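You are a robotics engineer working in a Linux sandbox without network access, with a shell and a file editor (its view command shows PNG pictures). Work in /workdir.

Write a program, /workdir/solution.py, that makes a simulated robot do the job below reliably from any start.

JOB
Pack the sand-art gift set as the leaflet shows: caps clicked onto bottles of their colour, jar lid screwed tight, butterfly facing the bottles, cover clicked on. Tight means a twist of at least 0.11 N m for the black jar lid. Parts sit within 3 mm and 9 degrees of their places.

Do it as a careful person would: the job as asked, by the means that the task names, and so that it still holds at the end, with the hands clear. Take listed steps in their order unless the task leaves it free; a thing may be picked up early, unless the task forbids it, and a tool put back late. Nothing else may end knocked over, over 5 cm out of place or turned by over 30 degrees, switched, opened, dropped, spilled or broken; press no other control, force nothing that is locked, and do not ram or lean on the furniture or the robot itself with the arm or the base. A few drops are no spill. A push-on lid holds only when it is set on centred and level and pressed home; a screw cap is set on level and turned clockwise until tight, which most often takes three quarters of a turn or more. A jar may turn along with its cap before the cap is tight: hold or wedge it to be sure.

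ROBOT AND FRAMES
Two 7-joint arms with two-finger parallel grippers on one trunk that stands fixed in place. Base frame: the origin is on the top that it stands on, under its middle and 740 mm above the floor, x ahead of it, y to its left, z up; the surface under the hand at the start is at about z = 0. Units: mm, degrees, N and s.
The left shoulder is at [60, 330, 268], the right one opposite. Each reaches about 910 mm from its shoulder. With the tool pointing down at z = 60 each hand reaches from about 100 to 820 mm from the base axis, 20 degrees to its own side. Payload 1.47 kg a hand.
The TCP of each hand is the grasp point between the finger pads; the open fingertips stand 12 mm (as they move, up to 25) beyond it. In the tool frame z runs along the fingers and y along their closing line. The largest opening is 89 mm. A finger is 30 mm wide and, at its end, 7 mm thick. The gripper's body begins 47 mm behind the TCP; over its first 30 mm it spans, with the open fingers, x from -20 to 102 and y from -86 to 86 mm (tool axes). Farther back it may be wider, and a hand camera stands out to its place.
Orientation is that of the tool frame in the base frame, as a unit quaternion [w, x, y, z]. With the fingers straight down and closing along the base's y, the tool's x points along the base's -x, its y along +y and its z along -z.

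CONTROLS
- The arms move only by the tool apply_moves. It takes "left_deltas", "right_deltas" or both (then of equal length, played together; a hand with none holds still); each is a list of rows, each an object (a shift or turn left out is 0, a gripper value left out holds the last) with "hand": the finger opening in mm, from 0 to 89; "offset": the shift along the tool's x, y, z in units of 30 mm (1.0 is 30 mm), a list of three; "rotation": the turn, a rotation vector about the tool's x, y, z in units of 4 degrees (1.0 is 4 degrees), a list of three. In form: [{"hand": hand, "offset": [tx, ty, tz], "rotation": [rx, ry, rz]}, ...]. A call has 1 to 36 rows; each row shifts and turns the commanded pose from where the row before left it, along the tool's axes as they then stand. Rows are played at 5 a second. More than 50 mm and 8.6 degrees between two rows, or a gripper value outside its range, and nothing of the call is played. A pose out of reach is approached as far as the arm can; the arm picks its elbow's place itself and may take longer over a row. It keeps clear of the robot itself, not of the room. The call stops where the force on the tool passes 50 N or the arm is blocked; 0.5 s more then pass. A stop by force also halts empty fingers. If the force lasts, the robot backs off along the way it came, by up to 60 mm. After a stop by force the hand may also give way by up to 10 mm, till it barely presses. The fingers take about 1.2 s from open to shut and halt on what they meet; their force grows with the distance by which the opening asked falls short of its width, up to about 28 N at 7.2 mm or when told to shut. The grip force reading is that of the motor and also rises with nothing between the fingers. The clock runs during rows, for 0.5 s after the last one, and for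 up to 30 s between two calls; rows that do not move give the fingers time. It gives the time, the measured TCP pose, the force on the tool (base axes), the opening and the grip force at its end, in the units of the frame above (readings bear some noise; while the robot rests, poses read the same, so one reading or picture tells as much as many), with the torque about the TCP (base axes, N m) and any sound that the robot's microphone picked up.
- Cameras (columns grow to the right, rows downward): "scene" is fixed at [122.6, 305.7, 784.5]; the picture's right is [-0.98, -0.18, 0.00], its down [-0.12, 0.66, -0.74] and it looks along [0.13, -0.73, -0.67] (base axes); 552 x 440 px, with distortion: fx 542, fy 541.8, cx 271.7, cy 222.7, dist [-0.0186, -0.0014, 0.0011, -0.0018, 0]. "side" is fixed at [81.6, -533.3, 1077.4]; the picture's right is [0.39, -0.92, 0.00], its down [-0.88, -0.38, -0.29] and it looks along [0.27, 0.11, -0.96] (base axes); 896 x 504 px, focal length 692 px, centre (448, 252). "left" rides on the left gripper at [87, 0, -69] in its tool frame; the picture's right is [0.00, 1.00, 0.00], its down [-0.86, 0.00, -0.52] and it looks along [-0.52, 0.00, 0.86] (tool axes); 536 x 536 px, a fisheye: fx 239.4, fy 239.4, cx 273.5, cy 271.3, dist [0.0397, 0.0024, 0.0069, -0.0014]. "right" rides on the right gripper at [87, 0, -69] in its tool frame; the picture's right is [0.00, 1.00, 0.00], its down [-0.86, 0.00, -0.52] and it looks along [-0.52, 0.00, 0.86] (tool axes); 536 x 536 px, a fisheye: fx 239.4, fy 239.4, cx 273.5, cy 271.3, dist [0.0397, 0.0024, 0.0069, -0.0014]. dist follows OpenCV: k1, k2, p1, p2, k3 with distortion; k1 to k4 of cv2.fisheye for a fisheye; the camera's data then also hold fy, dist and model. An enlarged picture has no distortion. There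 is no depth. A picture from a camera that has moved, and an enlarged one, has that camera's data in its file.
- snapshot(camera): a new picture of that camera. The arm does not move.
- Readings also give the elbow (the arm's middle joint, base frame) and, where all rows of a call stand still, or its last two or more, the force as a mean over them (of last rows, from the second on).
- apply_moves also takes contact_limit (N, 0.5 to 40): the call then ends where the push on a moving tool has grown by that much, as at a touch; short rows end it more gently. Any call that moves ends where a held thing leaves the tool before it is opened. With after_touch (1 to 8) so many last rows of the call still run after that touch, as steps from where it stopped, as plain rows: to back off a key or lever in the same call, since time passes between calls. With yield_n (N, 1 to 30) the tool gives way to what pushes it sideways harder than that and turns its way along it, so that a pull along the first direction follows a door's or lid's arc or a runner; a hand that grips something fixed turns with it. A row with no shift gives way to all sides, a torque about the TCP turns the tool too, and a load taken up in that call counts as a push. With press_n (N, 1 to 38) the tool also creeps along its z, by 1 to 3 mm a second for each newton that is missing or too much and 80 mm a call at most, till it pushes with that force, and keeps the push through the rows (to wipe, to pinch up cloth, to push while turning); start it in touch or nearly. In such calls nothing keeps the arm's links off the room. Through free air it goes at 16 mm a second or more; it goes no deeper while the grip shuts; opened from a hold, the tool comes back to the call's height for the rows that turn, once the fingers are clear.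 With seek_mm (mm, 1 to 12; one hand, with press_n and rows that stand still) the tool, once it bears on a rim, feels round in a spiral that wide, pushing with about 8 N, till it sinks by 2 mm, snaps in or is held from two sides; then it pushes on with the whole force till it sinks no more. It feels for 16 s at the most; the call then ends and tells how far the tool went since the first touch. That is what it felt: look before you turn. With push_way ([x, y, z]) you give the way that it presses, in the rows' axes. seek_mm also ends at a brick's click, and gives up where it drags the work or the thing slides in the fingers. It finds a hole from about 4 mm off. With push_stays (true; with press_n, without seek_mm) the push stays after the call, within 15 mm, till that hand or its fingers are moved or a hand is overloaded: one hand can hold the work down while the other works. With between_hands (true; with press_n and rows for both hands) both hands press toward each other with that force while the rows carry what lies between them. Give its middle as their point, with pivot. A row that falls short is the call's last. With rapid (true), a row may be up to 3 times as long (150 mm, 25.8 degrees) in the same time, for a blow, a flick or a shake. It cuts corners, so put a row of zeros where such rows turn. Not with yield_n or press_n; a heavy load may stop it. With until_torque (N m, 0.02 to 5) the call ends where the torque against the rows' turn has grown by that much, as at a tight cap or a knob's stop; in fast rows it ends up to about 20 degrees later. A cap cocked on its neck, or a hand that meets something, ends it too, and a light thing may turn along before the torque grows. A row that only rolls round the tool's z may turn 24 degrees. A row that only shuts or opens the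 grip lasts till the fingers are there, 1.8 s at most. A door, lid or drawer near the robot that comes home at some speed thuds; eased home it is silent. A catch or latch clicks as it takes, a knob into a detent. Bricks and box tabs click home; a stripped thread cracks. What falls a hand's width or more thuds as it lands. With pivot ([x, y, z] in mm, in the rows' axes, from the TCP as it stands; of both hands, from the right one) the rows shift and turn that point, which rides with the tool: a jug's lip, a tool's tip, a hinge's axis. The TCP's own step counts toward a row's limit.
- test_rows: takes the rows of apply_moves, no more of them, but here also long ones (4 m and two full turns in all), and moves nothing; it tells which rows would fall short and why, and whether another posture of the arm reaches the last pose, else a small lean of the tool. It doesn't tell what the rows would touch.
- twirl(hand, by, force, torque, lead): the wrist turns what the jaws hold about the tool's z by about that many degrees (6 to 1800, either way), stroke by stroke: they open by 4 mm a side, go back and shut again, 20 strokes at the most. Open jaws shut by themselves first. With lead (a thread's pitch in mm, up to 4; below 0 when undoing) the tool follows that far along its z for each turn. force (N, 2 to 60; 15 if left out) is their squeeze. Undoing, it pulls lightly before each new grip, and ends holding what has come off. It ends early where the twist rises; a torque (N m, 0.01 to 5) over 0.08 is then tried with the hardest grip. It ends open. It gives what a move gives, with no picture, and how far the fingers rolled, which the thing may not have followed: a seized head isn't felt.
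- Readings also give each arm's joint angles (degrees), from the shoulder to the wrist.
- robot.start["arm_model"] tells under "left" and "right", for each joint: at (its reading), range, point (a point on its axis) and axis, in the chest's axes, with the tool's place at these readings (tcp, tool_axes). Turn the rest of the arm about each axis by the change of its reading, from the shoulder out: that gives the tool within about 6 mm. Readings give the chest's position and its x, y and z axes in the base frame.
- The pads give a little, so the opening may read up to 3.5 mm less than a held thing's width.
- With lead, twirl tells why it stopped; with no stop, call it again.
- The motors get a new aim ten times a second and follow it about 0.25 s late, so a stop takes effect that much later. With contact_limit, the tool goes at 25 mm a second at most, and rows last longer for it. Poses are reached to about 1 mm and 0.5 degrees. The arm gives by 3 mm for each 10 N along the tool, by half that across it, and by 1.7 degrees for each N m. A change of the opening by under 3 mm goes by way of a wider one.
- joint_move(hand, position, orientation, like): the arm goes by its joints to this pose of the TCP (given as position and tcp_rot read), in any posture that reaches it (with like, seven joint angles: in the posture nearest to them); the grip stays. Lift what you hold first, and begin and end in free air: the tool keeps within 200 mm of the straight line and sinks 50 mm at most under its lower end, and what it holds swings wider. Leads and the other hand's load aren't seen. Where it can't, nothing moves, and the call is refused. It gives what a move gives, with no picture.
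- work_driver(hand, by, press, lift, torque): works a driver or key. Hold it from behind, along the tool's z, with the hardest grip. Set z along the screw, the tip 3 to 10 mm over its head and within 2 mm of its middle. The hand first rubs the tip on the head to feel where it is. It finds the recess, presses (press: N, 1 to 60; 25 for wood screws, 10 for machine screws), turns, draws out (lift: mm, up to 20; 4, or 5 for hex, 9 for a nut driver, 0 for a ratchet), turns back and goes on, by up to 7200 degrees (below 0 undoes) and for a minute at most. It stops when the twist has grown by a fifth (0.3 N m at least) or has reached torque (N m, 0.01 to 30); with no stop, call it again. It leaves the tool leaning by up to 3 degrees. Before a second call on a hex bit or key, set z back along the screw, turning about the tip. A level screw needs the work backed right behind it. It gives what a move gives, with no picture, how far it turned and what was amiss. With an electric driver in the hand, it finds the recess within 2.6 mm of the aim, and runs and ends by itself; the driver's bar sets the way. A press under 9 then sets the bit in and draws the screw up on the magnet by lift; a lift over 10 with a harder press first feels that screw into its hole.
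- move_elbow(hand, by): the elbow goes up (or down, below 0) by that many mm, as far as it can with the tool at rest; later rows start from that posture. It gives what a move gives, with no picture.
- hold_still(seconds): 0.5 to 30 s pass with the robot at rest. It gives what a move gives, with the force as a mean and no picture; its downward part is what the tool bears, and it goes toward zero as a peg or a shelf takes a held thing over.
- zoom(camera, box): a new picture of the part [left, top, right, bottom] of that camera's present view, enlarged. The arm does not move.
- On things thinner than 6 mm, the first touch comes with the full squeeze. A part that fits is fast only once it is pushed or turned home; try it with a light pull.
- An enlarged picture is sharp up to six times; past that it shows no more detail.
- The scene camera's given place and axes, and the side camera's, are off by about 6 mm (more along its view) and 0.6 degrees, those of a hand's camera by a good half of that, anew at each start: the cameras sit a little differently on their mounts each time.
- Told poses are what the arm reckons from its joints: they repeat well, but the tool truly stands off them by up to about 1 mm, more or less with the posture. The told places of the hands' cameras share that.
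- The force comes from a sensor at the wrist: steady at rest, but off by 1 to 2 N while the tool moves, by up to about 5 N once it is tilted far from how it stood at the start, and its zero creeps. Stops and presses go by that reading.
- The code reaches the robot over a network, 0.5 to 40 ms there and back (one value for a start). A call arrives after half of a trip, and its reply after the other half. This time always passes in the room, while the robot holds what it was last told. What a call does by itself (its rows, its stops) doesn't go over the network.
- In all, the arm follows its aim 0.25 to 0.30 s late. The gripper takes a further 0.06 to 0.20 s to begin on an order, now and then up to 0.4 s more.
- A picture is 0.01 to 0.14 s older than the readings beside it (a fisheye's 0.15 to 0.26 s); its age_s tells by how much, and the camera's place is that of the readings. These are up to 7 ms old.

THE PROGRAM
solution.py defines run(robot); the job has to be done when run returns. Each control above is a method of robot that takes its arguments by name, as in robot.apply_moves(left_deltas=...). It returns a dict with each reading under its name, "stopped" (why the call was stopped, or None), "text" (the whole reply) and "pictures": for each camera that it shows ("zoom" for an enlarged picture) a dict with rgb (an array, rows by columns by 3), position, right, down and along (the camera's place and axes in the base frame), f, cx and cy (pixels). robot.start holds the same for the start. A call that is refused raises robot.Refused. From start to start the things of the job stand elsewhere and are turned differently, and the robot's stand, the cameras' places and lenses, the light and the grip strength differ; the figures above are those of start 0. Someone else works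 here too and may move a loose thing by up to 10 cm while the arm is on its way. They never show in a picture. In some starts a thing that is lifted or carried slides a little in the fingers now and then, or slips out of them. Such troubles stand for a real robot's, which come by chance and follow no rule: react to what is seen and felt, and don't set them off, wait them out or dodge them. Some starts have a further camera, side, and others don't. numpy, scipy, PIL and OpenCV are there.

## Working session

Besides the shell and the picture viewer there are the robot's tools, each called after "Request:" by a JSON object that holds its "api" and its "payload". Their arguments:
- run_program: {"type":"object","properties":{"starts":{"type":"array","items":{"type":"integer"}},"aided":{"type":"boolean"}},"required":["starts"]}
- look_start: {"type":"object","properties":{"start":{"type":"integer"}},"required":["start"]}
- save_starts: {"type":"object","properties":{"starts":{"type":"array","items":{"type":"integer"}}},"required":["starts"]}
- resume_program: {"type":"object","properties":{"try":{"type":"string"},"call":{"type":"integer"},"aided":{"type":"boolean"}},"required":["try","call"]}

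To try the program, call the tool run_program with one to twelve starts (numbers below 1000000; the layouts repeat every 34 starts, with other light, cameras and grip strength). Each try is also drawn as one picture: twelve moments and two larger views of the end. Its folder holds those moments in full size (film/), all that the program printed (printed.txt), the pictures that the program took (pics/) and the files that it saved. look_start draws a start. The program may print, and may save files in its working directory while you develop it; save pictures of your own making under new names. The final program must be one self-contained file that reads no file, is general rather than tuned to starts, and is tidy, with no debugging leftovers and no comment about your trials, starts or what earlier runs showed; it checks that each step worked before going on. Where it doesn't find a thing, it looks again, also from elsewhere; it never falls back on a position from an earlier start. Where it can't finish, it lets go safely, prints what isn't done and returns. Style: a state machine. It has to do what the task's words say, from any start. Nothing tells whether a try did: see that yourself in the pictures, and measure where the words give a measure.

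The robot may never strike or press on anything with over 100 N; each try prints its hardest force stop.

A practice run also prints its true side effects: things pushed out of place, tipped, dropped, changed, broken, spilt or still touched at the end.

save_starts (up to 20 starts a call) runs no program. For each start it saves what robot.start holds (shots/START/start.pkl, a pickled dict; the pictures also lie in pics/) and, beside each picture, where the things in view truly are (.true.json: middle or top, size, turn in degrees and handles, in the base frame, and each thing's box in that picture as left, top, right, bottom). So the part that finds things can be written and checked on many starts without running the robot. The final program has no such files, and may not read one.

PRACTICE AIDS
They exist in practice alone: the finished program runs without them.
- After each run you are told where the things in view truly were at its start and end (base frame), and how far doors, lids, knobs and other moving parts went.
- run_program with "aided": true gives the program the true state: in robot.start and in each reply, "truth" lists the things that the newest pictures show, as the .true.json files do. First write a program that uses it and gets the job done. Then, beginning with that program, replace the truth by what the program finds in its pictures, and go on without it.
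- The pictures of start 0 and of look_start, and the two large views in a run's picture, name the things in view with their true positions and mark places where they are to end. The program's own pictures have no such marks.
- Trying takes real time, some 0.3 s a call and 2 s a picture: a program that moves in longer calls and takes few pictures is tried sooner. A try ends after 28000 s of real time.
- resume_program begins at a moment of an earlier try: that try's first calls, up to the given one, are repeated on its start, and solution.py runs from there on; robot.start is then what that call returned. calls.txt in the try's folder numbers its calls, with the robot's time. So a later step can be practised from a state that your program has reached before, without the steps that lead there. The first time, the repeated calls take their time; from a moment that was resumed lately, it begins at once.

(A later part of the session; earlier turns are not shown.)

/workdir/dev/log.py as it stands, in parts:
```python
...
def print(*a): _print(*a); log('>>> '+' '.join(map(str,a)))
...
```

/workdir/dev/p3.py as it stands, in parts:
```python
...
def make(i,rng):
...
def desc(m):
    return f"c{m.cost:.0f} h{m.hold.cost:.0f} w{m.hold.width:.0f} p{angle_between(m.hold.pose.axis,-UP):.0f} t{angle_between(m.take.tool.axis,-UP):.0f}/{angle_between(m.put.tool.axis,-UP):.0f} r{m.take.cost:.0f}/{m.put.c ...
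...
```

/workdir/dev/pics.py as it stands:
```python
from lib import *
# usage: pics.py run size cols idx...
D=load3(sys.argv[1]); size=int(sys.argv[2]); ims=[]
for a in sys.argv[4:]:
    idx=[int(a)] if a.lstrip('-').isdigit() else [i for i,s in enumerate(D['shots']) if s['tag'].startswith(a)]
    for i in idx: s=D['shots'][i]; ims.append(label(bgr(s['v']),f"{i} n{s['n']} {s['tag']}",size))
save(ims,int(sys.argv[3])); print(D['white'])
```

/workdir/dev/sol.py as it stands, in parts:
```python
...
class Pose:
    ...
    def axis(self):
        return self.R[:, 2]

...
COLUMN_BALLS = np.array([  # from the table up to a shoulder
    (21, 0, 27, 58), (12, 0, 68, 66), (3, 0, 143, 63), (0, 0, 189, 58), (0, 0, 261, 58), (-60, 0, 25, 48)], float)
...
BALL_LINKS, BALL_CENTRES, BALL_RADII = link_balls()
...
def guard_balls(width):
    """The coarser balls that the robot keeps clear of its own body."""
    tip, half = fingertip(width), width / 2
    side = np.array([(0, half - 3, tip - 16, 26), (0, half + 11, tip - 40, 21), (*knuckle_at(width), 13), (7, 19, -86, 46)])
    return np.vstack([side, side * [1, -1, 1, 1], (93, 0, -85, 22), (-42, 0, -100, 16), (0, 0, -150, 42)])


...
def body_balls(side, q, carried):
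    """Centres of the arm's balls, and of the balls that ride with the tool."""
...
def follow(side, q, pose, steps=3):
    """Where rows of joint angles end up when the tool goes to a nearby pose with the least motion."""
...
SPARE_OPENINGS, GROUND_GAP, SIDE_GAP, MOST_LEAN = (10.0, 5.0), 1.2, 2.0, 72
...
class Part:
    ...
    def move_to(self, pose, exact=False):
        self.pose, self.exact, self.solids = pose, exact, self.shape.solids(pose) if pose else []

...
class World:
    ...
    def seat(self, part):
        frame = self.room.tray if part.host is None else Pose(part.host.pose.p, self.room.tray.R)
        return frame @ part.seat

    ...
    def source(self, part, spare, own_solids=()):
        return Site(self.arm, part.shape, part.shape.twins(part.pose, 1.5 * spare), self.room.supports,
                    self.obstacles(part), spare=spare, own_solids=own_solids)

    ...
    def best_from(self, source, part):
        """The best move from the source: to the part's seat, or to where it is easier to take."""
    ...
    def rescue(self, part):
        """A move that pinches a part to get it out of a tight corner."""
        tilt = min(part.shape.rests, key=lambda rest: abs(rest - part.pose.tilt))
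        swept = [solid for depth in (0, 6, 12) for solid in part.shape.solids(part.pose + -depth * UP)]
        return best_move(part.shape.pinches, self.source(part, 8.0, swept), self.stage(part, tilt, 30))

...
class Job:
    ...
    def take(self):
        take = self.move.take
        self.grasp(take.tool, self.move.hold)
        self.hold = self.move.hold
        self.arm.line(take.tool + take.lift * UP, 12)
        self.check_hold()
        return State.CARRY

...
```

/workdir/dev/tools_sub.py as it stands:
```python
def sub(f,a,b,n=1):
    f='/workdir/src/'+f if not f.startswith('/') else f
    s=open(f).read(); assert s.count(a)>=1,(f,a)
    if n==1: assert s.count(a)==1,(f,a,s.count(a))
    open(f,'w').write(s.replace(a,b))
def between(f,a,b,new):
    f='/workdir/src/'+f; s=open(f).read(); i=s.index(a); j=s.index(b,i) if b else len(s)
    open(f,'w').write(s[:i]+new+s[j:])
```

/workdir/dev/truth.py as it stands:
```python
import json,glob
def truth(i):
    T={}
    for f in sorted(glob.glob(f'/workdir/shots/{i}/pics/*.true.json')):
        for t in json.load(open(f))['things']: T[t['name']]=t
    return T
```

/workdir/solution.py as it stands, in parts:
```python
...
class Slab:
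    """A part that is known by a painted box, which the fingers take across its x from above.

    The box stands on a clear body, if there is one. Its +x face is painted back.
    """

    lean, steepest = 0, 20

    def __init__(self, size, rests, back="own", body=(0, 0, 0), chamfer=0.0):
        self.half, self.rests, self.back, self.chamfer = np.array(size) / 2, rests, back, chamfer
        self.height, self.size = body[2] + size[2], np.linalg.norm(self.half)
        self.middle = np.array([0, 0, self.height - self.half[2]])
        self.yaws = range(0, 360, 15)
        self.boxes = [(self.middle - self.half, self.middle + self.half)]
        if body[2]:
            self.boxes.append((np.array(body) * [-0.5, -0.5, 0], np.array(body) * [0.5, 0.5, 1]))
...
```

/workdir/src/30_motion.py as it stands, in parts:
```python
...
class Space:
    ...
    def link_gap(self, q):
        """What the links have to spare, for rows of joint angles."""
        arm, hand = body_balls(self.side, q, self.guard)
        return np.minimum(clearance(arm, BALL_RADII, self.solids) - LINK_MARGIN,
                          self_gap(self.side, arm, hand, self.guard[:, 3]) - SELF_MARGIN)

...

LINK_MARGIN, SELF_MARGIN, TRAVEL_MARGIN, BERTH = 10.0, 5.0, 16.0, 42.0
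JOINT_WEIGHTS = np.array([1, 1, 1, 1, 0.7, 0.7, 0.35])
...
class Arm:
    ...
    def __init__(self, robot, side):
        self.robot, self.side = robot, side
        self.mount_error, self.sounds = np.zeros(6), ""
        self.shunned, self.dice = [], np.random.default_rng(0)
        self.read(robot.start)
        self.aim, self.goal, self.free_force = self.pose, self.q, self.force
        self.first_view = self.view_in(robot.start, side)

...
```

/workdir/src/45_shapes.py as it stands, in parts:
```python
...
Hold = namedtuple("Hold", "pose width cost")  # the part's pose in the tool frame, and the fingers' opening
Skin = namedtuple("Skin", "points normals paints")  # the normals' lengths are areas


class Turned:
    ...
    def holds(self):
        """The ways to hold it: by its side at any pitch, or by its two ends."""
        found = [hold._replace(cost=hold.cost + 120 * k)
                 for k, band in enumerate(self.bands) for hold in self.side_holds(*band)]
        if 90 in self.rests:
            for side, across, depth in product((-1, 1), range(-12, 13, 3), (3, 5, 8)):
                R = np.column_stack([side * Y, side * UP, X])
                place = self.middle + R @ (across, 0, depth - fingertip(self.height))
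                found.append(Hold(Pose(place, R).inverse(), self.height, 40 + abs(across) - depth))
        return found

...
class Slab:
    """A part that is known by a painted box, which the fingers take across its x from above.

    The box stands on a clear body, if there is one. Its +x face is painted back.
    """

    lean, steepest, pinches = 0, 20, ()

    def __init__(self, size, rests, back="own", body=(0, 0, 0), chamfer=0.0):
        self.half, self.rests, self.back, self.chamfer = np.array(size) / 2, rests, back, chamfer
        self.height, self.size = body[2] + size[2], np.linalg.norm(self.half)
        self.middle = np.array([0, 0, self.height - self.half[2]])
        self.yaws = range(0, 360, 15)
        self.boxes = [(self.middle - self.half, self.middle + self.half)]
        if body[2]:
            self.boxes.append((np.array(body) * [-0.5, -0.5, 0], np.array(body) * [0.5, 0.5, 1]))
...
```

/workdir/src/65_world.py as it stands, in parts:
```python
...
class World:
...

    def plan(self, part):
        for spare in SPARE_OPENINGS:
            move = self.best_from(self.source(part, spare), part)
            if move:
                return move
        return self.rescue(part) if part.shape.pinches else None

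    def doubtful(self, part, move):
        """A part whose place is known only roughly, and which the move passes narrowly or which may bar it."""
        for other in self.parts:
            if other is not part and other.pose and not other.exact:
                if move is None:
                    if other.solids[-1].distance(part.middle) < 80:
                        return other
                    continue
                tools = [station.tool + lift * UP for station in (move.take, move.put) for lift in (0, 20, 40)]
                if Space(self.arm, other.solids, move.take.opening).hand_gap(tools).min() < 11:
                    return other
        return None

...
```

```bash
cd /workdir/dev; cat > r6.py <<'E'
from p3 import *
L,name=14,'blue cap'
W,rb=make(L,np.random.default_rng(L)); W.unknown=[]
for p in W.parts:
    if p.name==name: break
    p.move_to(W.seat(p)); p.packed=True
def between(a, ra, b, rb): return (np.linalg.norm(a[:,None]-b,axis=2)-ra[:,None]-rb).min()
def cats(q,w):
    g=guard_balls(w); arm,hand=body_balls('right',np.array(q),g); a,h=arm[0],hand[0]
    col=COLUMN_BALLS[:,:3]+[60,-330,0]; far=BALL_LINKS>=4; near=BALL_LINKS<=1
    return np.round([between(h,g[:,3],col,COLUMN_BALLS[:,3]),between(a[far],BALL_RADII[far],col,COLUMN_BALLS[:,3]),between(h,g[:,3],a[near],BALL_RADII[near]),between(a[far],BALL_RADII[far],a[near],BALL_RADII[near])],1)
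for m in (3,1,-1,-3):
    sol.SELF_MARGIN=m; t=time.time()
    for mv in (W.best_from(W.source(p,5),p),W.rescue(p)):
        print(m,desc(mv) if mv else None,time.time()-t)
        if mv: print('   ',mv.take.tool.axis.round(2),mv.take.lift,mv.take.posture.round(),cats(mv.take.posture,mv.take.opening),cats(follow('right',mv.take.posture,mv.take.tool)[0],mv.take.opening))
E
python3 r6.py
```

```text
3 None 11.483582258224487
3 None 11.483614444732666
1 c334 h153 w6 p30 t30/30 r140/15 8.418391704559326
    [-0.   -0.5  -0.87] 40.0 [ 46. -41.  27. 176.   4.  69. 150.] [ 3.6 61.8 38.1 42.8] [ 1.2 50.7 66.7 29.4]
1 c536 h63 w17 p20 t20/20 r446/8 8.420564889907837
    [ 0.2  -0.28 -0.94] 40.0 [  59.  -11.   23.  165.  165.  -40. -122.] [ 5.6 30.3 39.9 35.5] [ 1.4 26.5 59.1 40.4]
-1 c322 h153 w6 p30 t30/30 r128/15 8.49020504951477
    [-0.   -0.5  -0.87] 40.0 [ 46. -41.  27. 176.   4.  69. 150.] [ 3.6 61.8 38.1 42.8] [ 1.2 50.7 66.7 29.4]
-1 c532 h63 w17 p20 t20/20 r442/8 8.492303371429443
    [ 0.2  -0.28 -0.94] 40.0 [  59.  -11.   23.  165.  165.  -40. -122.] [ 5.6 30.3 39.9 35.5] [ 1.4 26.5 59.1 40.4]
-3 c310 h153 w6 p30 t30/30 r116/15 8.539000988006592
    [-0.   -0.5  -0.87] 40.0 [ 46. -41.  27. 176.   4.  69. 150.] [ 3.6 61.8 38.1 42.8] [ 1.2 50.7 66.7 29.4]
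-3 c528 h63 w17 p20 t20/20 r438/8 8.54089903831482
    [ 0.2  -0.28 -0.94] 40.0 [  59.  -11.   23.  165.  165.  -40. -122.] [ 5.6 30.3 39.9 35.5] [ 1.4 26.5 59.1 40.4]
```

```bash
cd /workdir/dev; python3 - <<'E'
from tools_sub import *
between('65_world.py','    def plan(self, part):','    def doubtful(','''    def plan(self, part):
        """The best move for the part. Where there is none, the fingers and the arm make do with less room."""
        for self.arm.self_margin in SELF_MARGINS:
            moves = (self.best_from(self.source(part, spare), part) for spare in SPARE_OPENINGS)
            move = next(filter(None, moves), None)
            if part.shape.pinches and (move is None or move.hold.cost >= POOR_HOLD):
                move = min(filter(None, (move, self.rescue(part))), key=lambda move: move.cost, default=None)
            if move:
                return move
        return None

''')
sub('65_world.py','if part.shape.pinches and (move','if isinstance(part.shape, Turned) and (move')
sub('45_shapes.py','    lean, steepest, pinches = 0, 20, ()\n','    lean, steepest = 0, 20\n')
sub('45_shapes.py','hold.cost + 120 * k','hold.cost + POOR_HOLD * k')
sub('45_shapes.py','''# the normals' lengths are areas
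''','''# the normals' lengths are areas
POOR_HOLD = 120  # what it costs to hold a part by a second band
''')
sub('30_motion.py','- SELF_MARGIN)','- self.arm.self_margin)')
sub('30_motion.py','LINK_MARGIN, SELF_MARGIN, TRAVEL_MARGIN, BERTH = 10.0, 5.0, 16.0, 42.0','LINK_MARGIN, TRAVEL_MARGIN, BERTH, SELF_MARGINS = 10.0, 16.0, 42.0, (5.0, 1.0, -2.0)')
sub('30_motion.py','self.shunned, self.dice = [], np.random.default_rng(0)','self.shunned, self.self_margin, self.dice = [], SELF_MARGINS[0], np.random.default_rng(0)')
E
python3 build.py; (python3 p3.py 4 > /tmp/a.txt 2>&1 &  python3 p3.py 14 > /tmp/b.txt 2>&1; wait); cat /tmp/a.txt /tmp/b.txt | grep -v bottle; cd ..; python3 dev/build.py dev/log.py
```

```text
4 red cap [ 116. -311.   17.] 35 stage 0 [-120. -150.] c190 h48 w23 p46 t40/46 r61/9 o8 6.9  
   route approach red cap: t0.3 len145 hops3 berth25 q6min34
4 time 66
14 blue cap [-226.  -62.   12.] 0 stage 0 [ -60. -195.] c337 h153 w6 p30 t30/30 r140/15 o10 20.5 [ 46. -41.  27. 176.   4.  69. 150.] 
14 time 50
```

Request:
{"api": "run_program", "payload": {"starts": [170,179,180,181,184,202], "aided": true}}

```text
start 170: the program ran to its end; ended at 1065 s after 834 calls; force stops 0; side effects: none; picture: runs/036_start170/film.png
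truly, at the start (base frame, mm): red sand bottle middle [307.0, -698.0, 39.0], turned -164.0 degrees; yellow sand bottle middle [569.0, -690.0, 14.0], turned -97.0 degrees; green sand bottle middle [306.0, -376.0, 39.0], turned -150.0 degrees; blue sand bottle middle [240.0, -337.0, 39.0], turned 35.0 degrees; pink sand bottle middle [208.0, -686.0, 39.0], turned -4.0 degrees; glitter jar middle [369.0, -585.0, 33.0], turned -105.0 degrees; orange funnel middle [176.0, -535.0, 22.0], turned -72.0 degrees; stick tube middle [229.0, -112.0, 46.0], turned 115.0 degrees; teal brush middle [271.0, -425.0, 47.0], turned -90.0 degrees; butterfly card pack middle [271.0, -155.0, 51.0], turned -90.0 degrees; red nozzle cap middle [300.0, -581.0, 25.0], turned -47.0 degrees; yellow nozzle cap middle [452.0, -719.0, 25.0], turned -41.0 degrees; green nozzle cap middle [445.0, -547.0, 25.0], turned -18.0 degrees; blue nozzle cap middle [162.0, -421.0, 13.0], turned 27.0 degrees; pink nozzle cap middle [286.0, -489.0, 25.0], turned -115.0 degrees; black jar lid middle [379.0, -693.0, 18.0], turned 24.0 degrees
truly, at the end (base frame, mm): red sand bottle middle [438.0, -337.0, 45.0], turned -164.0 degrees; yellow sand bottle middle [438.0, -376.0, 45.0], turned -4.0 degrees; green sand bottle middle [437.0, -413.0, 45.0], turned -170.0 degrees; blue sand bottle middle [437.0, -451.0, 45.0], turned 136.0 degrees; pink sand bottle middle [437.0, -490.0, 45.0], turned -116.0 degrees; glitter jar middle [377.0, -342.0, 39.0], turned -47.0 degrees; orange funnel middle [376.0, -403.0, 42.0], turned -104.0 degrees; stick tube middle [377.0, -450.0, 52.0], turned 19.0 degrees; teal brush middle [378.0, -490.0, 53.0], turned -148.0 degrees; butterfly card pack middle [473.0, -413.0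, 57.0], turned -90.0 degrees; red nozzle cap middle [438.0, -337.0, 75.0], turned -78.0 degrees; yellow nozzle cap middle [438.0, -376.0, 75.0], turned 153.0 degrees; green nozzle cap middle [437.0, -413.0, 75.0], turned -18.0 degrees; blue nozzle cap middle [437.0, -451.0, 75.0], turned 139.0 degrees; pink nozzle cap middle [437.0, -490.0, 75.0], turned 178.0 degrees; black jar lid middle [377.0, -342.0, 58.0], turned 142.0 degrees
INSPECT, yellow bottle: not where it was seen
The gift set is packed.

start 179: the program ran to its end; ended at 1424 s after 1016 calls; force stops 0; side effects: none; picture: runs/036_start179/film.png
truly, at the start (base frame, mm): red sand bottle middle [302.0, -88.0, 39.0], turned 170.0 degrees; yellow sand bottle middle [550.0, -452.0, 27.0], turned -28.0 degrees; green sand bottle middle [261.0, -314.0, 39.0], turned -166.0 degrees; blue sand bottle middle [487.0, -332.0, 39.0], turned 16.0 degrees; pink sand bottle middle [312.0, -344.0, 39.0], turned -107.0 degrees; glitter jar middle [167.0, -336.0, 21.0], turned -60.0 degrees; orange funnel middle [397.0, -358.0, 34.0], turned 39.0 degrees; stick tube middle [172.0, 72.0, 9.0], turned 89.0 degrees; teal brush middle [271.0, -175.0, 47.0], turned -90.0 degrees; butterfly card pack middle [271.0, 95.0, 51.0], turned -90.0 degrees; red nozzle cap middle [176.0, -440.0, 13.0], turned -2.0 degrees; yellow nozzle cap middle [212.0, -402.0, 25.0], turned 9.0 degrees; green nozzle cap middle [166.0, -181.0, 13.0], turned 179.0 degrees; blue nozzle cap middle [176.0, -141.0, 13.0], turned -56.0 degrees; pink nozzle cap middle [188.0, -481.0, 13.0], turned 107.0 degrees; black jar lid middle [296.0, -467.0, 18.0], turned -57.0 degrees
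truly, at the end (base frame, mm): red sand bottle middle [437.0, -86.0, 45.0], turned -170.0 degrees; yellow sand bottle middle [437.0, -124.0, 45.0], turned 175.0 degrees; green sand bottle middle [437.0, -162.0, 45.0], turned -94.0 degrees; blue sand bottle middle [437.0, -200.0, 45.0], turned 91.0 degrees; pink sand bottle middle [437.0, -237.0, 45.0], turned -41.0 degrees; glitter jar middle [378.0, -91.0, 39.0], turned 3.0 degrees; orange funnel middle [377.0, -152.0, 42.0], turned 66.0 degrees; stick tube middle [341.0, -358.0, 21.0], turned -60.0 degrees; teal brush middle [271.0, -175.0, 47.0], turned -90.0 degrees; butterfly card pack middle [271.0, 95.0, 51.0], turned -90.0 degrees; red nozzle cap middle [437.0, -86.0, 75.0], turned 70.0 degrees; yellow nozzle cap middle [437.0, -124.0, 75.0], turned 93.0 degrees; green nozzle cap middle [437.0, -162.0, 75.0], turned -126.0 degrees; blue nozzle cap middle [437.0, -200.0, 75.0], turned 166.0 degrees; pink nozzle cap middle [437.0, -237.0, 75.0], turned 129.0 degrees; black jar lid middle [378.0, -91.0, 58.0], turned 42.0 degrees
The green bottle has slid in the fingers.
TAKE, pink cap: the fingers did not close on it
CARRY, pink cap: the arm met something on its way
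INSPECT, tube: not where it was seen
INSPECT, tube: not where it was seen
INSPECT, tube: not where it was seen
PLAN, tube: no way to take it
INSPECT, tube: not where it was seen
INSPECT, tube: not where it was seen
PLAN, tube: no way to take it
APPROACH, tube: no longer there
Not done: tube, brush, card, cover

start 180: the program ran to its end; ended at 1068 s after 855 calls; force stops 0; side effects: none; picture: runs/036_start180/film.png
truly, at the start (base frame, mm): red sand bottle middle [557.0, -513.0, 14.0], turned 91.0 degrees; yellow sand bottle middle [554.0, -444.0, 27.0], turned 70.0 degrees; green sand bottle middle [421.0, -408.0, 39.0], turned -95.0 degrees; blue sand bottle middle [360.0, -422.0, 39.0], turned 142.0 degrees; pink sand bottle middle [270.0, -440.0, 39.0], turned -64.0 degrees; glitter jar middle [447.0, -517.0, 33.0], turned 25.0 degrees; orange funnel middle [184.0, -173.0, 14.0], turned 55.0 degrees; stick tube middle [176.0, -3.0, 34.0], turned -60.0 degrees; teal brush middle [271.0, -225.0, 47.0], turned -90.0 degrees; butterfly card pack middle [271.0, 45.0, 51.0], turned -90.0 degrees; red nozzle cap middle [227.0, -494.0, 25.0], turned -177.0 degrees; yellow nozzle cap middle [279.0, -302.0, 25.0], turned 140.0 degrees; green nozzle cap middle [190.0, -431.0, 13.0], turned 24.0 degrees; blue nozzle cap middle [184.0, -240.0, 13.0], turned 166.0 degrees; pink nozzle cap middle [182.0, -287.0, 13.0], turned 48.0 degrees; black jar lid middle [432.0, -353.0, 18.0], turned -87.0 degrees
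truly, at the end (base frame, mm): red sand bottle middle [436.0, -137.0, 45.0], turned -158.0 degrees; yellow sand bottle middle [437.0, -174.0, 45.0], turned 48.0 degrees; green sand bottle middle [437.0, -212.0, 45.0], turned 8.0 degrees; blue sand bottle middle [437.0, -250.0, 45.0], turned -123.0 degrees; pink sand bottle middle [437.0, -289.0, 45.0], turned 27.0 degrees; glitter jar middle [378.0, -142.0, 39.0], turned -124.0 degrees; orange funnel middle [377.0, -203.0, 42.0], turned 30.0 degrees; stick tube middle [377.0, -251.0, 52.0], turned -56.0 degrees; teal brush middle [377.0, -291.0, 53.0], turned -37.0 degrees; butterfly card pack middle [473.0, -212.0, 57.0], turned -90.0 degrees; red nozzle cap middle [436.0, -137.0, 75.0], turned -158.0 degrees; yellow nozzle cap middle [437.0, -174.0, 75.0], turned 57.0 degrees; green nozzle cap middle [437.0, -212.0, 75.0], turned 131.0 degrees; blue nozzle cap middle [437.0, -250.0, 75.0], turned -133.0 degrees; pink nozzle cap middle [437.0, -289.0, 75.0], turned 127.0 degrees; black jar lid middle [378.0, -142.0, 58.0], turned 154.0 degrees
The gift set is packed.

start 181: the program ran to its end; ended at 1245 s after 941 calls; force stops 0; side effects: none; picture: runs/036_start181/film.png
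truly, at the start (base frame, mm): red sand bottle middle [381.0, -466.0, 39.0], turned -142.0 degrees; yellow sand bottle middle [397.0, -528.0, 39.0], turned 110.0 degrees; green sand bottle middle [235.0, -131.0, 39.0], turned -50.0 degrees; blue sand bottle middle [251.0, -303.0, 39.0], turned 73.0 degrees; pink sand bottle middle [564.0, -528.0, 14.0], turned 91.0 degrees; glitter jar middle [182.0, -343.0, 21.0], turned 53.0 degrees; orange funnel middle [176.0, -166.0, 22.0], turned 84.0 degrees; stick tube middle [380.0, -418.0, 46.0], turned -85.0 degrees; teal brush middle [271.0, -225.0, 47.0], turned -90.0 degrees; butterfly card pack middle [271.0, 45.0, 51.0], turned -90.0 degrees; red nozzle cap middle [485.0, -363.0, 25.0], turned 90.0 degrees; yellow nozzle cap middle [190.0, -219.0, 13.0], turned 91.0 degrees; green nozzle cap middle [284.0, -193.0, 25.0], turned -176.0 degrees; blue nozzle cap middle [186.0, -540.0, 11.0], turned 115.0 degrees; pink nozzle cap middle [306.0, -376.0, 25.0], turned 48.0 degrees; black jar lid middle [200.0, -410.0, 16.0], turned 147.0 degrees
truly, at the end (base frame, mm): red sand bottle middle [436.0, -137.0, 45.0], turned -139.0 degrees; yellow sand bottle middle [437.0, -176.0, 45.0], turned -60.0 degrees; green sand bottle middle [437.0, -213.0, 45.0], turned 52.0 degrees; blue sand bottle middle [436.0, -251.0, 45.0], turned 150.0 degrees; pink sand bottle middle [437.0, -288.0, 45.0], turned -120.0 degrees; glitter jar middle [377.0, -142.0, 39.0], turned 10.0 degrees; orange funnel middle [376.0, -203.0, 42.0], turned 74.0 degrees; stick tube middle [376.0, -251.0, 52.0], turned 49.0 degrees; teal brush middle [377.0, -292.0, 53.0], turned -47.0 degrees; butterfly card pack middle [473.0, -214.0, 57.0], turned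 -90.0 degrees; red nozzle cap middle [436.0, -137.0, 75.0], turned -124.0 degrees; yellow nozzle cap middle [437.0, -176.0, 75.0], turned 167.0 degrees; green nozzle cap middle [437.0, -213.0, 75.0], turned 179.0 degrees; blue nozzle cap middle [436.0, -251.0, 75.0], turned -115.0 degrees; pink nozzle cap middle [437.0, -288.0, 75.0], turned 132.0 degrees; black jar lid middle [377.0, -142.0, 58.0], turned -28.0 degrees
The gift set is packed.

start 184: the program ran to its end; ended at 1160 s after 890 calls; force stops 0; side effects: none; picture: runs/036_start184/film.png
truly, at the start (base frame, mm): red sand bottle middle [358.0, -390.0, 39.0], turned 83.0 degrees; yellow sand bottle middle [398.0, -449.0, 39.0], turned 12.0 degrees; green sand bottle middle [124.0, -516.0, 27.0], turned 108.0 degrees; blue sand bottle middle [124.0, -460.0, 14.0], turned -93.0 degrees; pink sand bottle middle [263.0, -376.0, 39.0], turned 175.0 degrees; glitter jar middle [213.0, -310.0, 33.0], turned 136.0 degrees; orange funnel middle [148.0, -133.0, 22.0], turned -137.0 degrees; stick tube middle [263.0, 104.0, 46.0], turned -9.0 degrees; teal brush middle [221.0, -225.0, 47.0], turned -90.0 degrees; butterfly card pack middle [221.0, 45.0, 51.0], turned -90.0 degrees; red nozzle cap middle [399.0, -385.0, 25.0], turned 7.0 degrees; yellow nozzle cap middle [205.0, -117.0, 25.0], turned 96.0 degrees; green nozzle cap middle [247.0, -177.0, 25.0], turned 38.0 degrees; blue nozzle cap middle [140.0, -274.0, 13.0], turned -70.0 degrees; pink nozzle cap middle [398.0, -524.0, 25.0], turned 8.0 degrees; black jar lid middle [281.0, -500.0, 18.0], turned -90.0 degrees
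truly, at the end (base frame, mm): red sand bottle middle [388.0, -137.0, 45.0], turned 136.0 degrees; yellow sand bottle middle [387.0, -175.0, 45.0], turned 124.0 degrees; green sand bottle middle [388.0, -213.0, 45.0], turned 153.0 degrees; blue sand bottle middle [387.0, -252.0, 45.0], turned -161.0 degrees; pink sand bottle middle [387.0, -290.0, 45.0], turned -107.0 degrees; glitter jar middle [328.0, -142.0, 39.0], turned 99.0 degrees; orange funnel middle [327.0, -204.0, 42.0], turned -128.0 degrees; stick tube middle [326.0, -252.0, 52.0], turned 51.0 degrees; teal brush middle [327.0, -292.0, 53.0], turned -50.0 degrees; butterfly card pack middle [423.0, -214.0, 57.0], turned -89.0 degrees; red nozzle cap middle [388.0, -137.0, 75.0], turned 89.0 degrees; yellow nozzle cap middle [387.0, -175.0, 75.0], turned 87.0 degrees; green nozzle cap middle [388.0, -213.0, 75.0], turned -7.0 degrees; blue nozzle cap middle [387.0, -252.0, 75.0], turned -12.0 degrees; pink nozzle cap middle [387.0, -290.0, 75.0], turned -122.0 degrees; black jar lid middle [328.0, -142.0, 58.0], turned 9.0 degrees
The gift set is packed.

start 202: the program ran to its end; ended at 1151 s after 890 calls; force stops 0; side effects: none; picture: runs/036_start202/film.png
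truly, at the start (base frame, mm): red sand bottle middle [478.0, -482.0, 39.0], turned 86.0 degrees; yellow sand bottle middle [545.0, -524.0, 14.0], turned 97.0 degrees; green sand bottle middle [353.0, -499.0, 39.0], turned -107.0 degrees; blue sand bottle middle [299.0, -433.0, 39.0], turned 42.0 degrees; pink sand bottle middle [404.0, -373.0, 39.0], turned 154.0 degrees; glitter jar middle [411.0, -484.0, 33.0], turned -65.0 degrees; orange funnel middle [289.0, -133.0, 34.0], turned -97.0 degrees; stick tube middle [185.0, -329.0, 34.0], turned 116.0 degrees; teal brush middle [271.0, -225.0, 47.0], turned -90.0 degrees; butterfly card pack middle [271.0, 45.0, 51.0], turned -90.0 degrees; red nozzle cap middle [305.0, -513.0, 25.0], turned 120.0 degrees; yellow nozzle cap middle [187.0, -401.0, 13.0], turned 107.0 degrees; green nozzle cap middle [169.0, -203.0, 9.0], turned 18.0 degrees; blue nozzle cap middle [220.0, -266.0, 25.0], turned -22.0 degrees; pink nozzle cap middle [220.0, -514.0, 25.0], turned 22.0 degrees; black jar lid middle [247.0, -328.0, 18.0], turned 41.0 degrees
truly, at the end (base frame, mm): red sand bottle middle [437.0, -135.0, 45.0], turned 13.0 degrees; yellow sand bottle middle [437.0, -174.0, 45.0], turned -50.0 degrees; green sand bottle middle [437.0, -212.0, 45.0], turned -139.0 degrees; blue sand bottle middle [437.0, -250.0, 45.0], turned 113.0 degrees; pink sand bottle middle [437.0, -288.0, 45.0], turned -121.0 degrees; glitter jar middle [378.0, -141.0, 39.0], turned -176.0 degrees; orange funnel middle [377.0, -202.0, 42.0], turned 73.0 degrees; stick tube middle [376.0, -249.0, 52.0], turned 56.0 degrees; teal brush middle [377.0, -289.0, 53.0], turned -39.0 degrees; butterfly card pack middle [473.0, -212.0, 57.0],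 turned -90.0 degrees; red nozzle cap middle [437.0, -135.0, 75.0], turned 137.0 degrees; yellow nozzle cap middle [437.0, -174.0, 75.0], turned -155.0 degrees; green nozzle cap middle [437.0, -212.0, 75.0], turned -123.0 degrees; blue nozzle cap middle [437.0, -250.0, 75.0], turned 51.0 degrees; pink nozzle cap middle [437.0, -288.0, 75.0], turned 56.0 degrees; black jar lid middle [378.0, -141.0, 58.0], turned -62.0 degrees
APPROACH, funnel: no longer there
The gift set is packed.
```

```bash
cd /workdir; L=runs/036_start179/log.txt; grep -n -B12 -A6 'green bottle has slid' $L | cut -c1-200; grep -n -A42 'PLAN pink cap' $L | grep -v -E '^[0-9]+.    [a-z ]+ \[' | head -70 | cut -c1-220; sed -n '/INSPECT tube/,$p' $L | grep -v -E '^    (brush|card|cover)' | cut -c1-200 | head -90
```

```text
66-[120 p28 t158 cpu22] INSPECT green bottle
67-  inspect err[ 0.1  0.1 -0.1] tilt 0/0 edges=0.83 paint=0.89
68-  settled err[ 0.   0.  -0.2] tilt 0/0 
69-[126 p30 t164 cpu23] PLAN green bottle
70-  plan move=c52 h11 w28 p10 t10/10 r12/12 lift50/60 open38 seat doubtful=None
71-[126 p30 t164 cpu24] APPROACH green bottle
72-  refit err[ 0.2  0.  -0.2] tilt 0/0 edges=0.80 paint=0.77 shift=[ 0.17 -0.04 -0.  ]
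73-  gone shares={'pink bottle': 0.69, 'red cap': 0.82, 'yellow cap': 0.87, 'green cap': 0.83, 'blue cap': 0.81, 'pink cap': 0.8, 'jar': 0.78, 'lid': 0.89, 'funnel': 0.65, 'brush': 0.69}
74-[131 p32 t170 cpu25] TAKE green bottle
75-  grasp err[ 0.2  1.  -0.2] tilt 0/0 width=27.50 wanted=28 force=[-0.1  0.5  0. ]
76-[138 p32 t180 cpu25] CARRY green bottle
77-  in hand err[ 0.4 -0.2 11.2] tilt 0/0 unmoved=0.51 share=0.94 x=[11.02 -0.11 -0.01 -0.01 -0.34]
78:>>> The green bottle has slid in the fingers.
79-[142 p33 t184 cpu25] CARRY green bottle
80-  in hand err[-0.1  0.1 -0.1] tilt 0/0 unmoved=0.88 share=0.88 x=[ 0.06  0.    0.03  0.11 -0.18]
81-[146 p34 t190 cpu25] INSERT green bottle
82-  in hand err[0.1 0.1 0.3] tilt 0/0 unmoved=0.85 share=0.85 x=[ 0.1  -0.04  0.05  0.12 -0.19]
83-  seat share=0.97 x=[ 0.16 -0.14]
84-  insert err[-0.3  0.3  0.1] tilt 0/0 short=0.72 force=[-0.4 -0.1  1.1] sounds=
237:[406 p84 t495 cpu51] PLAN pink cap
238-  plan move=c382 h150 w6 p70 t70/70 r60/50 lift40/40 open16 stage0[-255.   30.    0.] doubtful=None
239-[406 p84 t495 cpu55] APPROACH pink cap
240-  refit err[ 0.5 -0.  -0.3] tilt 0/0 edges=1.00 paint=0.90 shift=[ 0.09 -0.13  0.  ]
241-  gone shares={'jar': 0.0, 'lid': 0.31}
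242-[412 p86 t510 cpu56] TAKE pink cap
243-    !! apply_moves stopped: stopped in row 1 (right hand): the held thing left the tool; the commanded pose is now the measured one
244-  grasp err[6.5 4.  0.7] tilt 0/0 width=0.00 wanted=6.50 force=[-0.5  0.2  0.2]
245->>> TAKE, pink cap: the fingers did not close on it
246-[418 p86 t518 cpu56] RECOVER pink cap
247-[419 p86 t520 cpu56] SURVEY pink cap
256-[441 p93 t542 cpu64] CHOOSE pink cap
257-[441 p93 t542 cpu64] INSPECT pink cap
258-  inspect err[-0.3  0.4  0.6] tilt 0/0 edges=0.86 paint=0.94
259-  settled err[-0.6  0.  -0.4] tilt 0/0 
260:[449 p95 t561 cpu65] PLAN pink cap
261-  plan move=c435 h35 w22 p15 t15/15 r364/5 lift40/40 open30 stage0[-120. -180.   12.] doubtful=None
262-[449 p95 t561 cpu67] APPROACH pink cap
263-  refit err[ 0.1 -0.3 -0.3] tilt 0/0 edges=0.92 paint=0.91 shift=[ 0.69 -0.36  0.02]
264-  gone shares={'jar': 0.69, 'lid': 0.74}
265-[458 p97 t576 cpu69] TAKE pink cap
266-  grasp err[ 1.1 -0.3 -0.3] tilt 0/0 width=21.60 wanted=22.00 force=[-0.4  0.5  0.6]
267-[465 p97 t585 cpu69] CARRY pink cap
268-    !! joint_move stopped: stopped (right hand): the held thing left the tool; the commanded pose is now the measured one
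269->>> CARRY, pink cap: the arm met something on its way
270-[466 p97 t588 cpu71] RECOVER pink cap
271-[467 p97 t591 cpu71] SURVEY pink cap
280-[493 p104 t619 cpu82] CHOOSE pink cap
281-[493 p104 t619 cpu82] INSPECT pink cap
282-  inspect err[ 0.2  0.  -0. ] tilt 0/0 edges=0.90 paint=0.93
283-  settled err[ 0.1 -0.1 -0.5] tilt 0/0 
284:[499 p106 t635 cpu84] PLAN pink cap
285-  plan move=c165 h37 w22 p40 t40/40 r51/22 lift40/50 open32 stage0[-120. -180.   12.] doubtful=None
286-[499 p106 t635 cpu85] APPROACH pink cap
287-  refit err[-0.9 -0.7 -0.5] tilt 0/0 edges=0.82 paint=0.88 shift=[-0.98 -0.58  0.07]
288-  gone shares={'jar': 0.0, 'lid': 0.0}
289-[505 p108 t646 cpu86] TAKE pink cap
290-  grasp err[-0.9 -1.7 -0.5] tilt 0/0 width=21.60 wanted=22 force=[-0.4  0.3  0.1]
291-[512 p108 t655 cpu86] CARRY pink cap
292-  in hand err[ 0.1 -2.5  0.2] tilt 0/0 unmoved=0.72 share=0.81 x=[-0.67  0.22  0.   -7.45 -0.01]
293-[515 p109 t658 cpu86] SET_DOWN pink cap
294-[518 p109 t665 cpu86] RELEASE pink cap
295-[520 p109 t668 cpu86] CHOOSE pink cap
296-[520 p109 t668 cpu86] INSPECT pink cap
297-  inspect err[ 0.4 -0.6  0.2] tilt 0/0 edges=0.89 paint=0.95
298-  settled err[ 0.3 -0.7 -0.2] tilt 0/0 
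299:[526 p111 t674 cpu87] PLAN pink cap
300-  plan move=c54 h19 w22 p10 t10/10 r15/11 lift40/40 open32 seat doubtful=None
301-[526 p111 t674 cpu88] APPROACH pink cap
302-  refit err[ 0.3 -0.3 -0.2] tilt 0/0 edges=0.97 paint=0.90 shift=[ 0.01  0.4  -0.01]
303-  gone shares={'jar': 0.44, 'lid': 0.94, 'funnel': 0.91, 'brush': 0.0}
304-[532 p113 t682 cpu88] TAKE pink cap
305-  grasp err[ 0.3 -0.3 -0.2] tilt 0/1 width=22.00 wanted=22 force=[-0.5  0.5 -0.1]
306-[539 p113 t691 cpu88] CARRY pink cap
307-  in hand err[0.3 0.7 0.9] tilt 0/1 unmoved=0.92 share=0.92 x=[ 0.28  0.15 -0.07 -0.39 -0.11]
308-[542 p114 t693 cpu88] INSERT pink cap
309-  in hand err[0.1 0.1 0.6] tilt 0/1 unmoved=0.91 share=0.91 x=[ 0.11  0.27 -0.09 -0.67 -0.12]
310-  seat share=0.90 x=[1.62 1.46]
311-    !! heard snap in apply_moves
312-  insert err[0.2 0.5 0.4] tilt 0/1 short=1.05 force=[-0.6 -0.1  0.2] sounds=snap
313-[551 p115 t703 cpu89] CLICK pink cap
314-  click err[ 0.3 -0.3  0.1] tilt 0/2 force=[-5.1 -1.1 12.8] sounds=snap
315-[553 p115 t705 cpu89] RELEASE pink cap
316-[555 p115 t708 cpu89] CHECK pink cap
317-  refit err[ 0.4 -0.2  0.6] tilt 0/0 edges=0.93 paint=0.69 shift=[1.23 0.78 1.25]
318-  packed err[-0.8 -0.9 -0.6] tilt 0/0 
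319-[557 p116 t709 cpu89] CHOOSE pink cap
320-[557 p116 t709 cpu89] INSPECT jar
321-  inspect err[ 0.3 -0.1  0.5] tilt 1/0 edges=0.77 paint=0.69
322-  settled err[ 0.2 -0.2  0.1] tilt 0/0 
[726 p142 t946 cpu108] INSPECT tube
  inspect err[ 6.1 -1.2 -2.4] tilt 93/90 edges=0.57 paint=0.00
>>> INSPECT, tube: not where it was seen
[734 p144 t954 cpu109] RECOVER tube
[735 p144 t957 cpu109] SURVEY tube
    tube [-138.  131.   46.] err[ 106.1 -103.8   37.1] tilt 0/90
[760 p151 t985 cpu114] CHOOSE tube
[760 p151 t985 cpu114] INSPECT tube
  inspect err[ 106.1 -106.    38.3] tilt 6/90 edges=0.28 paint=-0.70
>>> INSPECT, tube: not where it was seen
[766 p153 t995 cpu114] RECOVER tube
[767 p153 t998 cpu114] SURVEY tube
    tube [-236.  235.    7.] err[ 8.2 -0.4 -2.1] tilt 88/90
[790 p160 t1023 cpu119] CHOOSE tube
[790 p160 t1023 cpu119] INSPECT tube
  inspect err[-0.  -0.   0.4] tilt 90/90 edges=0.70 paint=0.21
  settled err[-0.2  0.   0.2] tilt 90/90 
[797 p162 t1037 cpu120] PLAN tube
  plan move=c52 h8 w18 p90 t0/0 r23/15 lift40/40 open28 stage90[-104. -212.   21.] doubtful=card
  inspect card err[ 0.2 -0.2 -0.5] tilt 0/0 edges=0.64 paint=0.98
  settled card err[ 0.3 -0.2 -0.4] tilt 0/0 
  plan move=c52 h8 w18 p90 t0/0 r23/15 lift40/40 open28 stage90[-104. -212.   21.] doubtful=None
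[803 p164 t1045 cpu125] APPROACH tube
  refit err[-0.3  0.   0.2] tilt 90/90 edges=0.71 paint=0.27 shift=[-0.03 -0.04 -0.01]
  gone shares={'card': 0.97}
[809 p166 t1053 cpu125] TAKE tube
  grasp err[-0.3  0.   0.2] tilt 90/90 width=18.00 wanted=18 force=[-0.4  0.4  0.3]
[816 p166 t1062 cpu125] CARRY tube
  in hand err[ 1.2 -0.2  0.7] tilt 90/90 unmoved=0.40 share=0.38 x=[ 1.41  0.18  0.01 -0.46 -0.  ]
[821 p167 t1068 cpu125] SET_DOWN tube
[824 p167 t1073 cpu125] RELEASE tube
[826 p167 t1075 cpu125] CHOOSE tube
[826 p167 t1075 cpu125] INSPECT tube
  inspect err[ 0.4  0.3 -0.8] tilt 87/90 edges=0.63 paint=-0.21
>>> INSPECT, tube: not where it was seen
[833 p169 t1085 cpu126] RECOVER tube
[834 p169 t1088 cpu126] SURVEY tube
    tube [-154.  262.   23.] err[-78.6 457.    2.3] tilt 85/90
[858 p176 t1118 cpu130] CHOOSE tube
[858 p176 t1118 cpu131] INSPECT tube
  inspect err[-76.1 456.1  -2.1] tilt 94/90 edges=0.79 paint=0.16
  settled err[-76.  457.1   0.1] tilt 90/90 
[866 p178 t1133 cpu131] PLAN tube
  plan move=None doubtful=card
  inspect card err[ 0.1 -0.1 -0.6] tilt 0/0 edges=0.65 paint=0.98
  settled card err[ 0.2 -0.  -0.5] tilt 0/0 
  plan move=None doubtful=None
>>> PLAN, tube: no way to take it
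[873 p180 t1170 cpu204] RECOVER tube
[873 p180 t1170 cpu204] SURVEY tube
    tube [21. 60. 46.] err[ 96.  255.2  24.9] tilt 86/90
[896 p187 t1224 cpu209] CHOOSE tube
[896 p187 t1224 cpu209] INSPECT tube
  inspect err[100.5 256.   10.3] tilt 80/90 edges=0.17 paint=0.32
>>> INSPECT, tube: not where it was seen
[903 p189 t1239 cpu210] RECOVER tube
[904 p189 t1242 cpu210] SURVEY tube
    tube [-138.  262.   24.] err[-62.4 457.3   3.1] tilt 85/90
[928 p196 t1268 cpu214] CHOOSE tube
[928 p196 t1268 cpu215] INSPECT tube
  inspect err[-62.2 456.4   3. ] tilt 79/90 edges=0.24 paint=0.00
>>> INSPECT, tube: not where it was seen
[936 p198 t1283 cpu215] RECOVER tube
[937 p198 t1286 cpu215] SURVEY tube
    tube [-151.  255.   12.] err[-76.  450.2  -9. ] tilt 105/90
[961 p205 t1313 cpu220] CHOOSE tube
[961 p205 t1313 cpu220] INSPECT tube
  inspect err[-75.3 450.5  -8.8] tilt 105/90 edges=0.92 paint=0.00
  settled err[-75.3 450.5  -8.8] tilt 105/90 
[969 p207 t1329 cpu221] PLAN tube
  plan move=None doubtful=card
  inspect card err[ 0.4 -0.  -0.6] tilt 0/0 edges=0.66 paint=0.98
  settled card err[ 0.5  0.  -0.5] tilt 0/0 
  plan move=None doubtful=None
>>> PLAN, tube: no way to take it
[977 p209 t1352 cpu251] RECOVER tube
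[977 p209 t1352 cpu251] SURVEY tube
    tube [21. 52. 47.] err[ 95.9 246.6  26. ] tilt 83/90
[1002 p216 t1399 cpu255] CHOOSE tube
[1002 p216 t1399 cpu255] INSPECT tube
  inspect err[ 96.6 267.1  45.7] tilt 7/90 edges=0.33 paint=0.41
  settled err[ 94.9 266.6  46.9] tilt 0/90 
[1009 p218 t1413 cpu256] PLAN tube
  plan move=c40 h7 w18 p0 t0/0 r10/7 lift80/40 open28 seat doubtful=None
[1009 p218 t1413 cpu256] APPROACH tube
  refit err[ 93.8 265.6  46.9] tilt 0/90 edges=0.31 paint=-1.17 shift=[-1.11 -1.05  0.  ]
>>> APPROACH, tube: no longer there
[1014 p219 t1420 cpu256] FINISH tube
>>> Not done: tube, brush, card, cover
```

```bash
cd /workdir/dev; python3 pics.py 036_start179 330 4 142 143 160 161 167 168 169 166 84 85 96 97
```

```text
[122.19 125.51 121.19]
```

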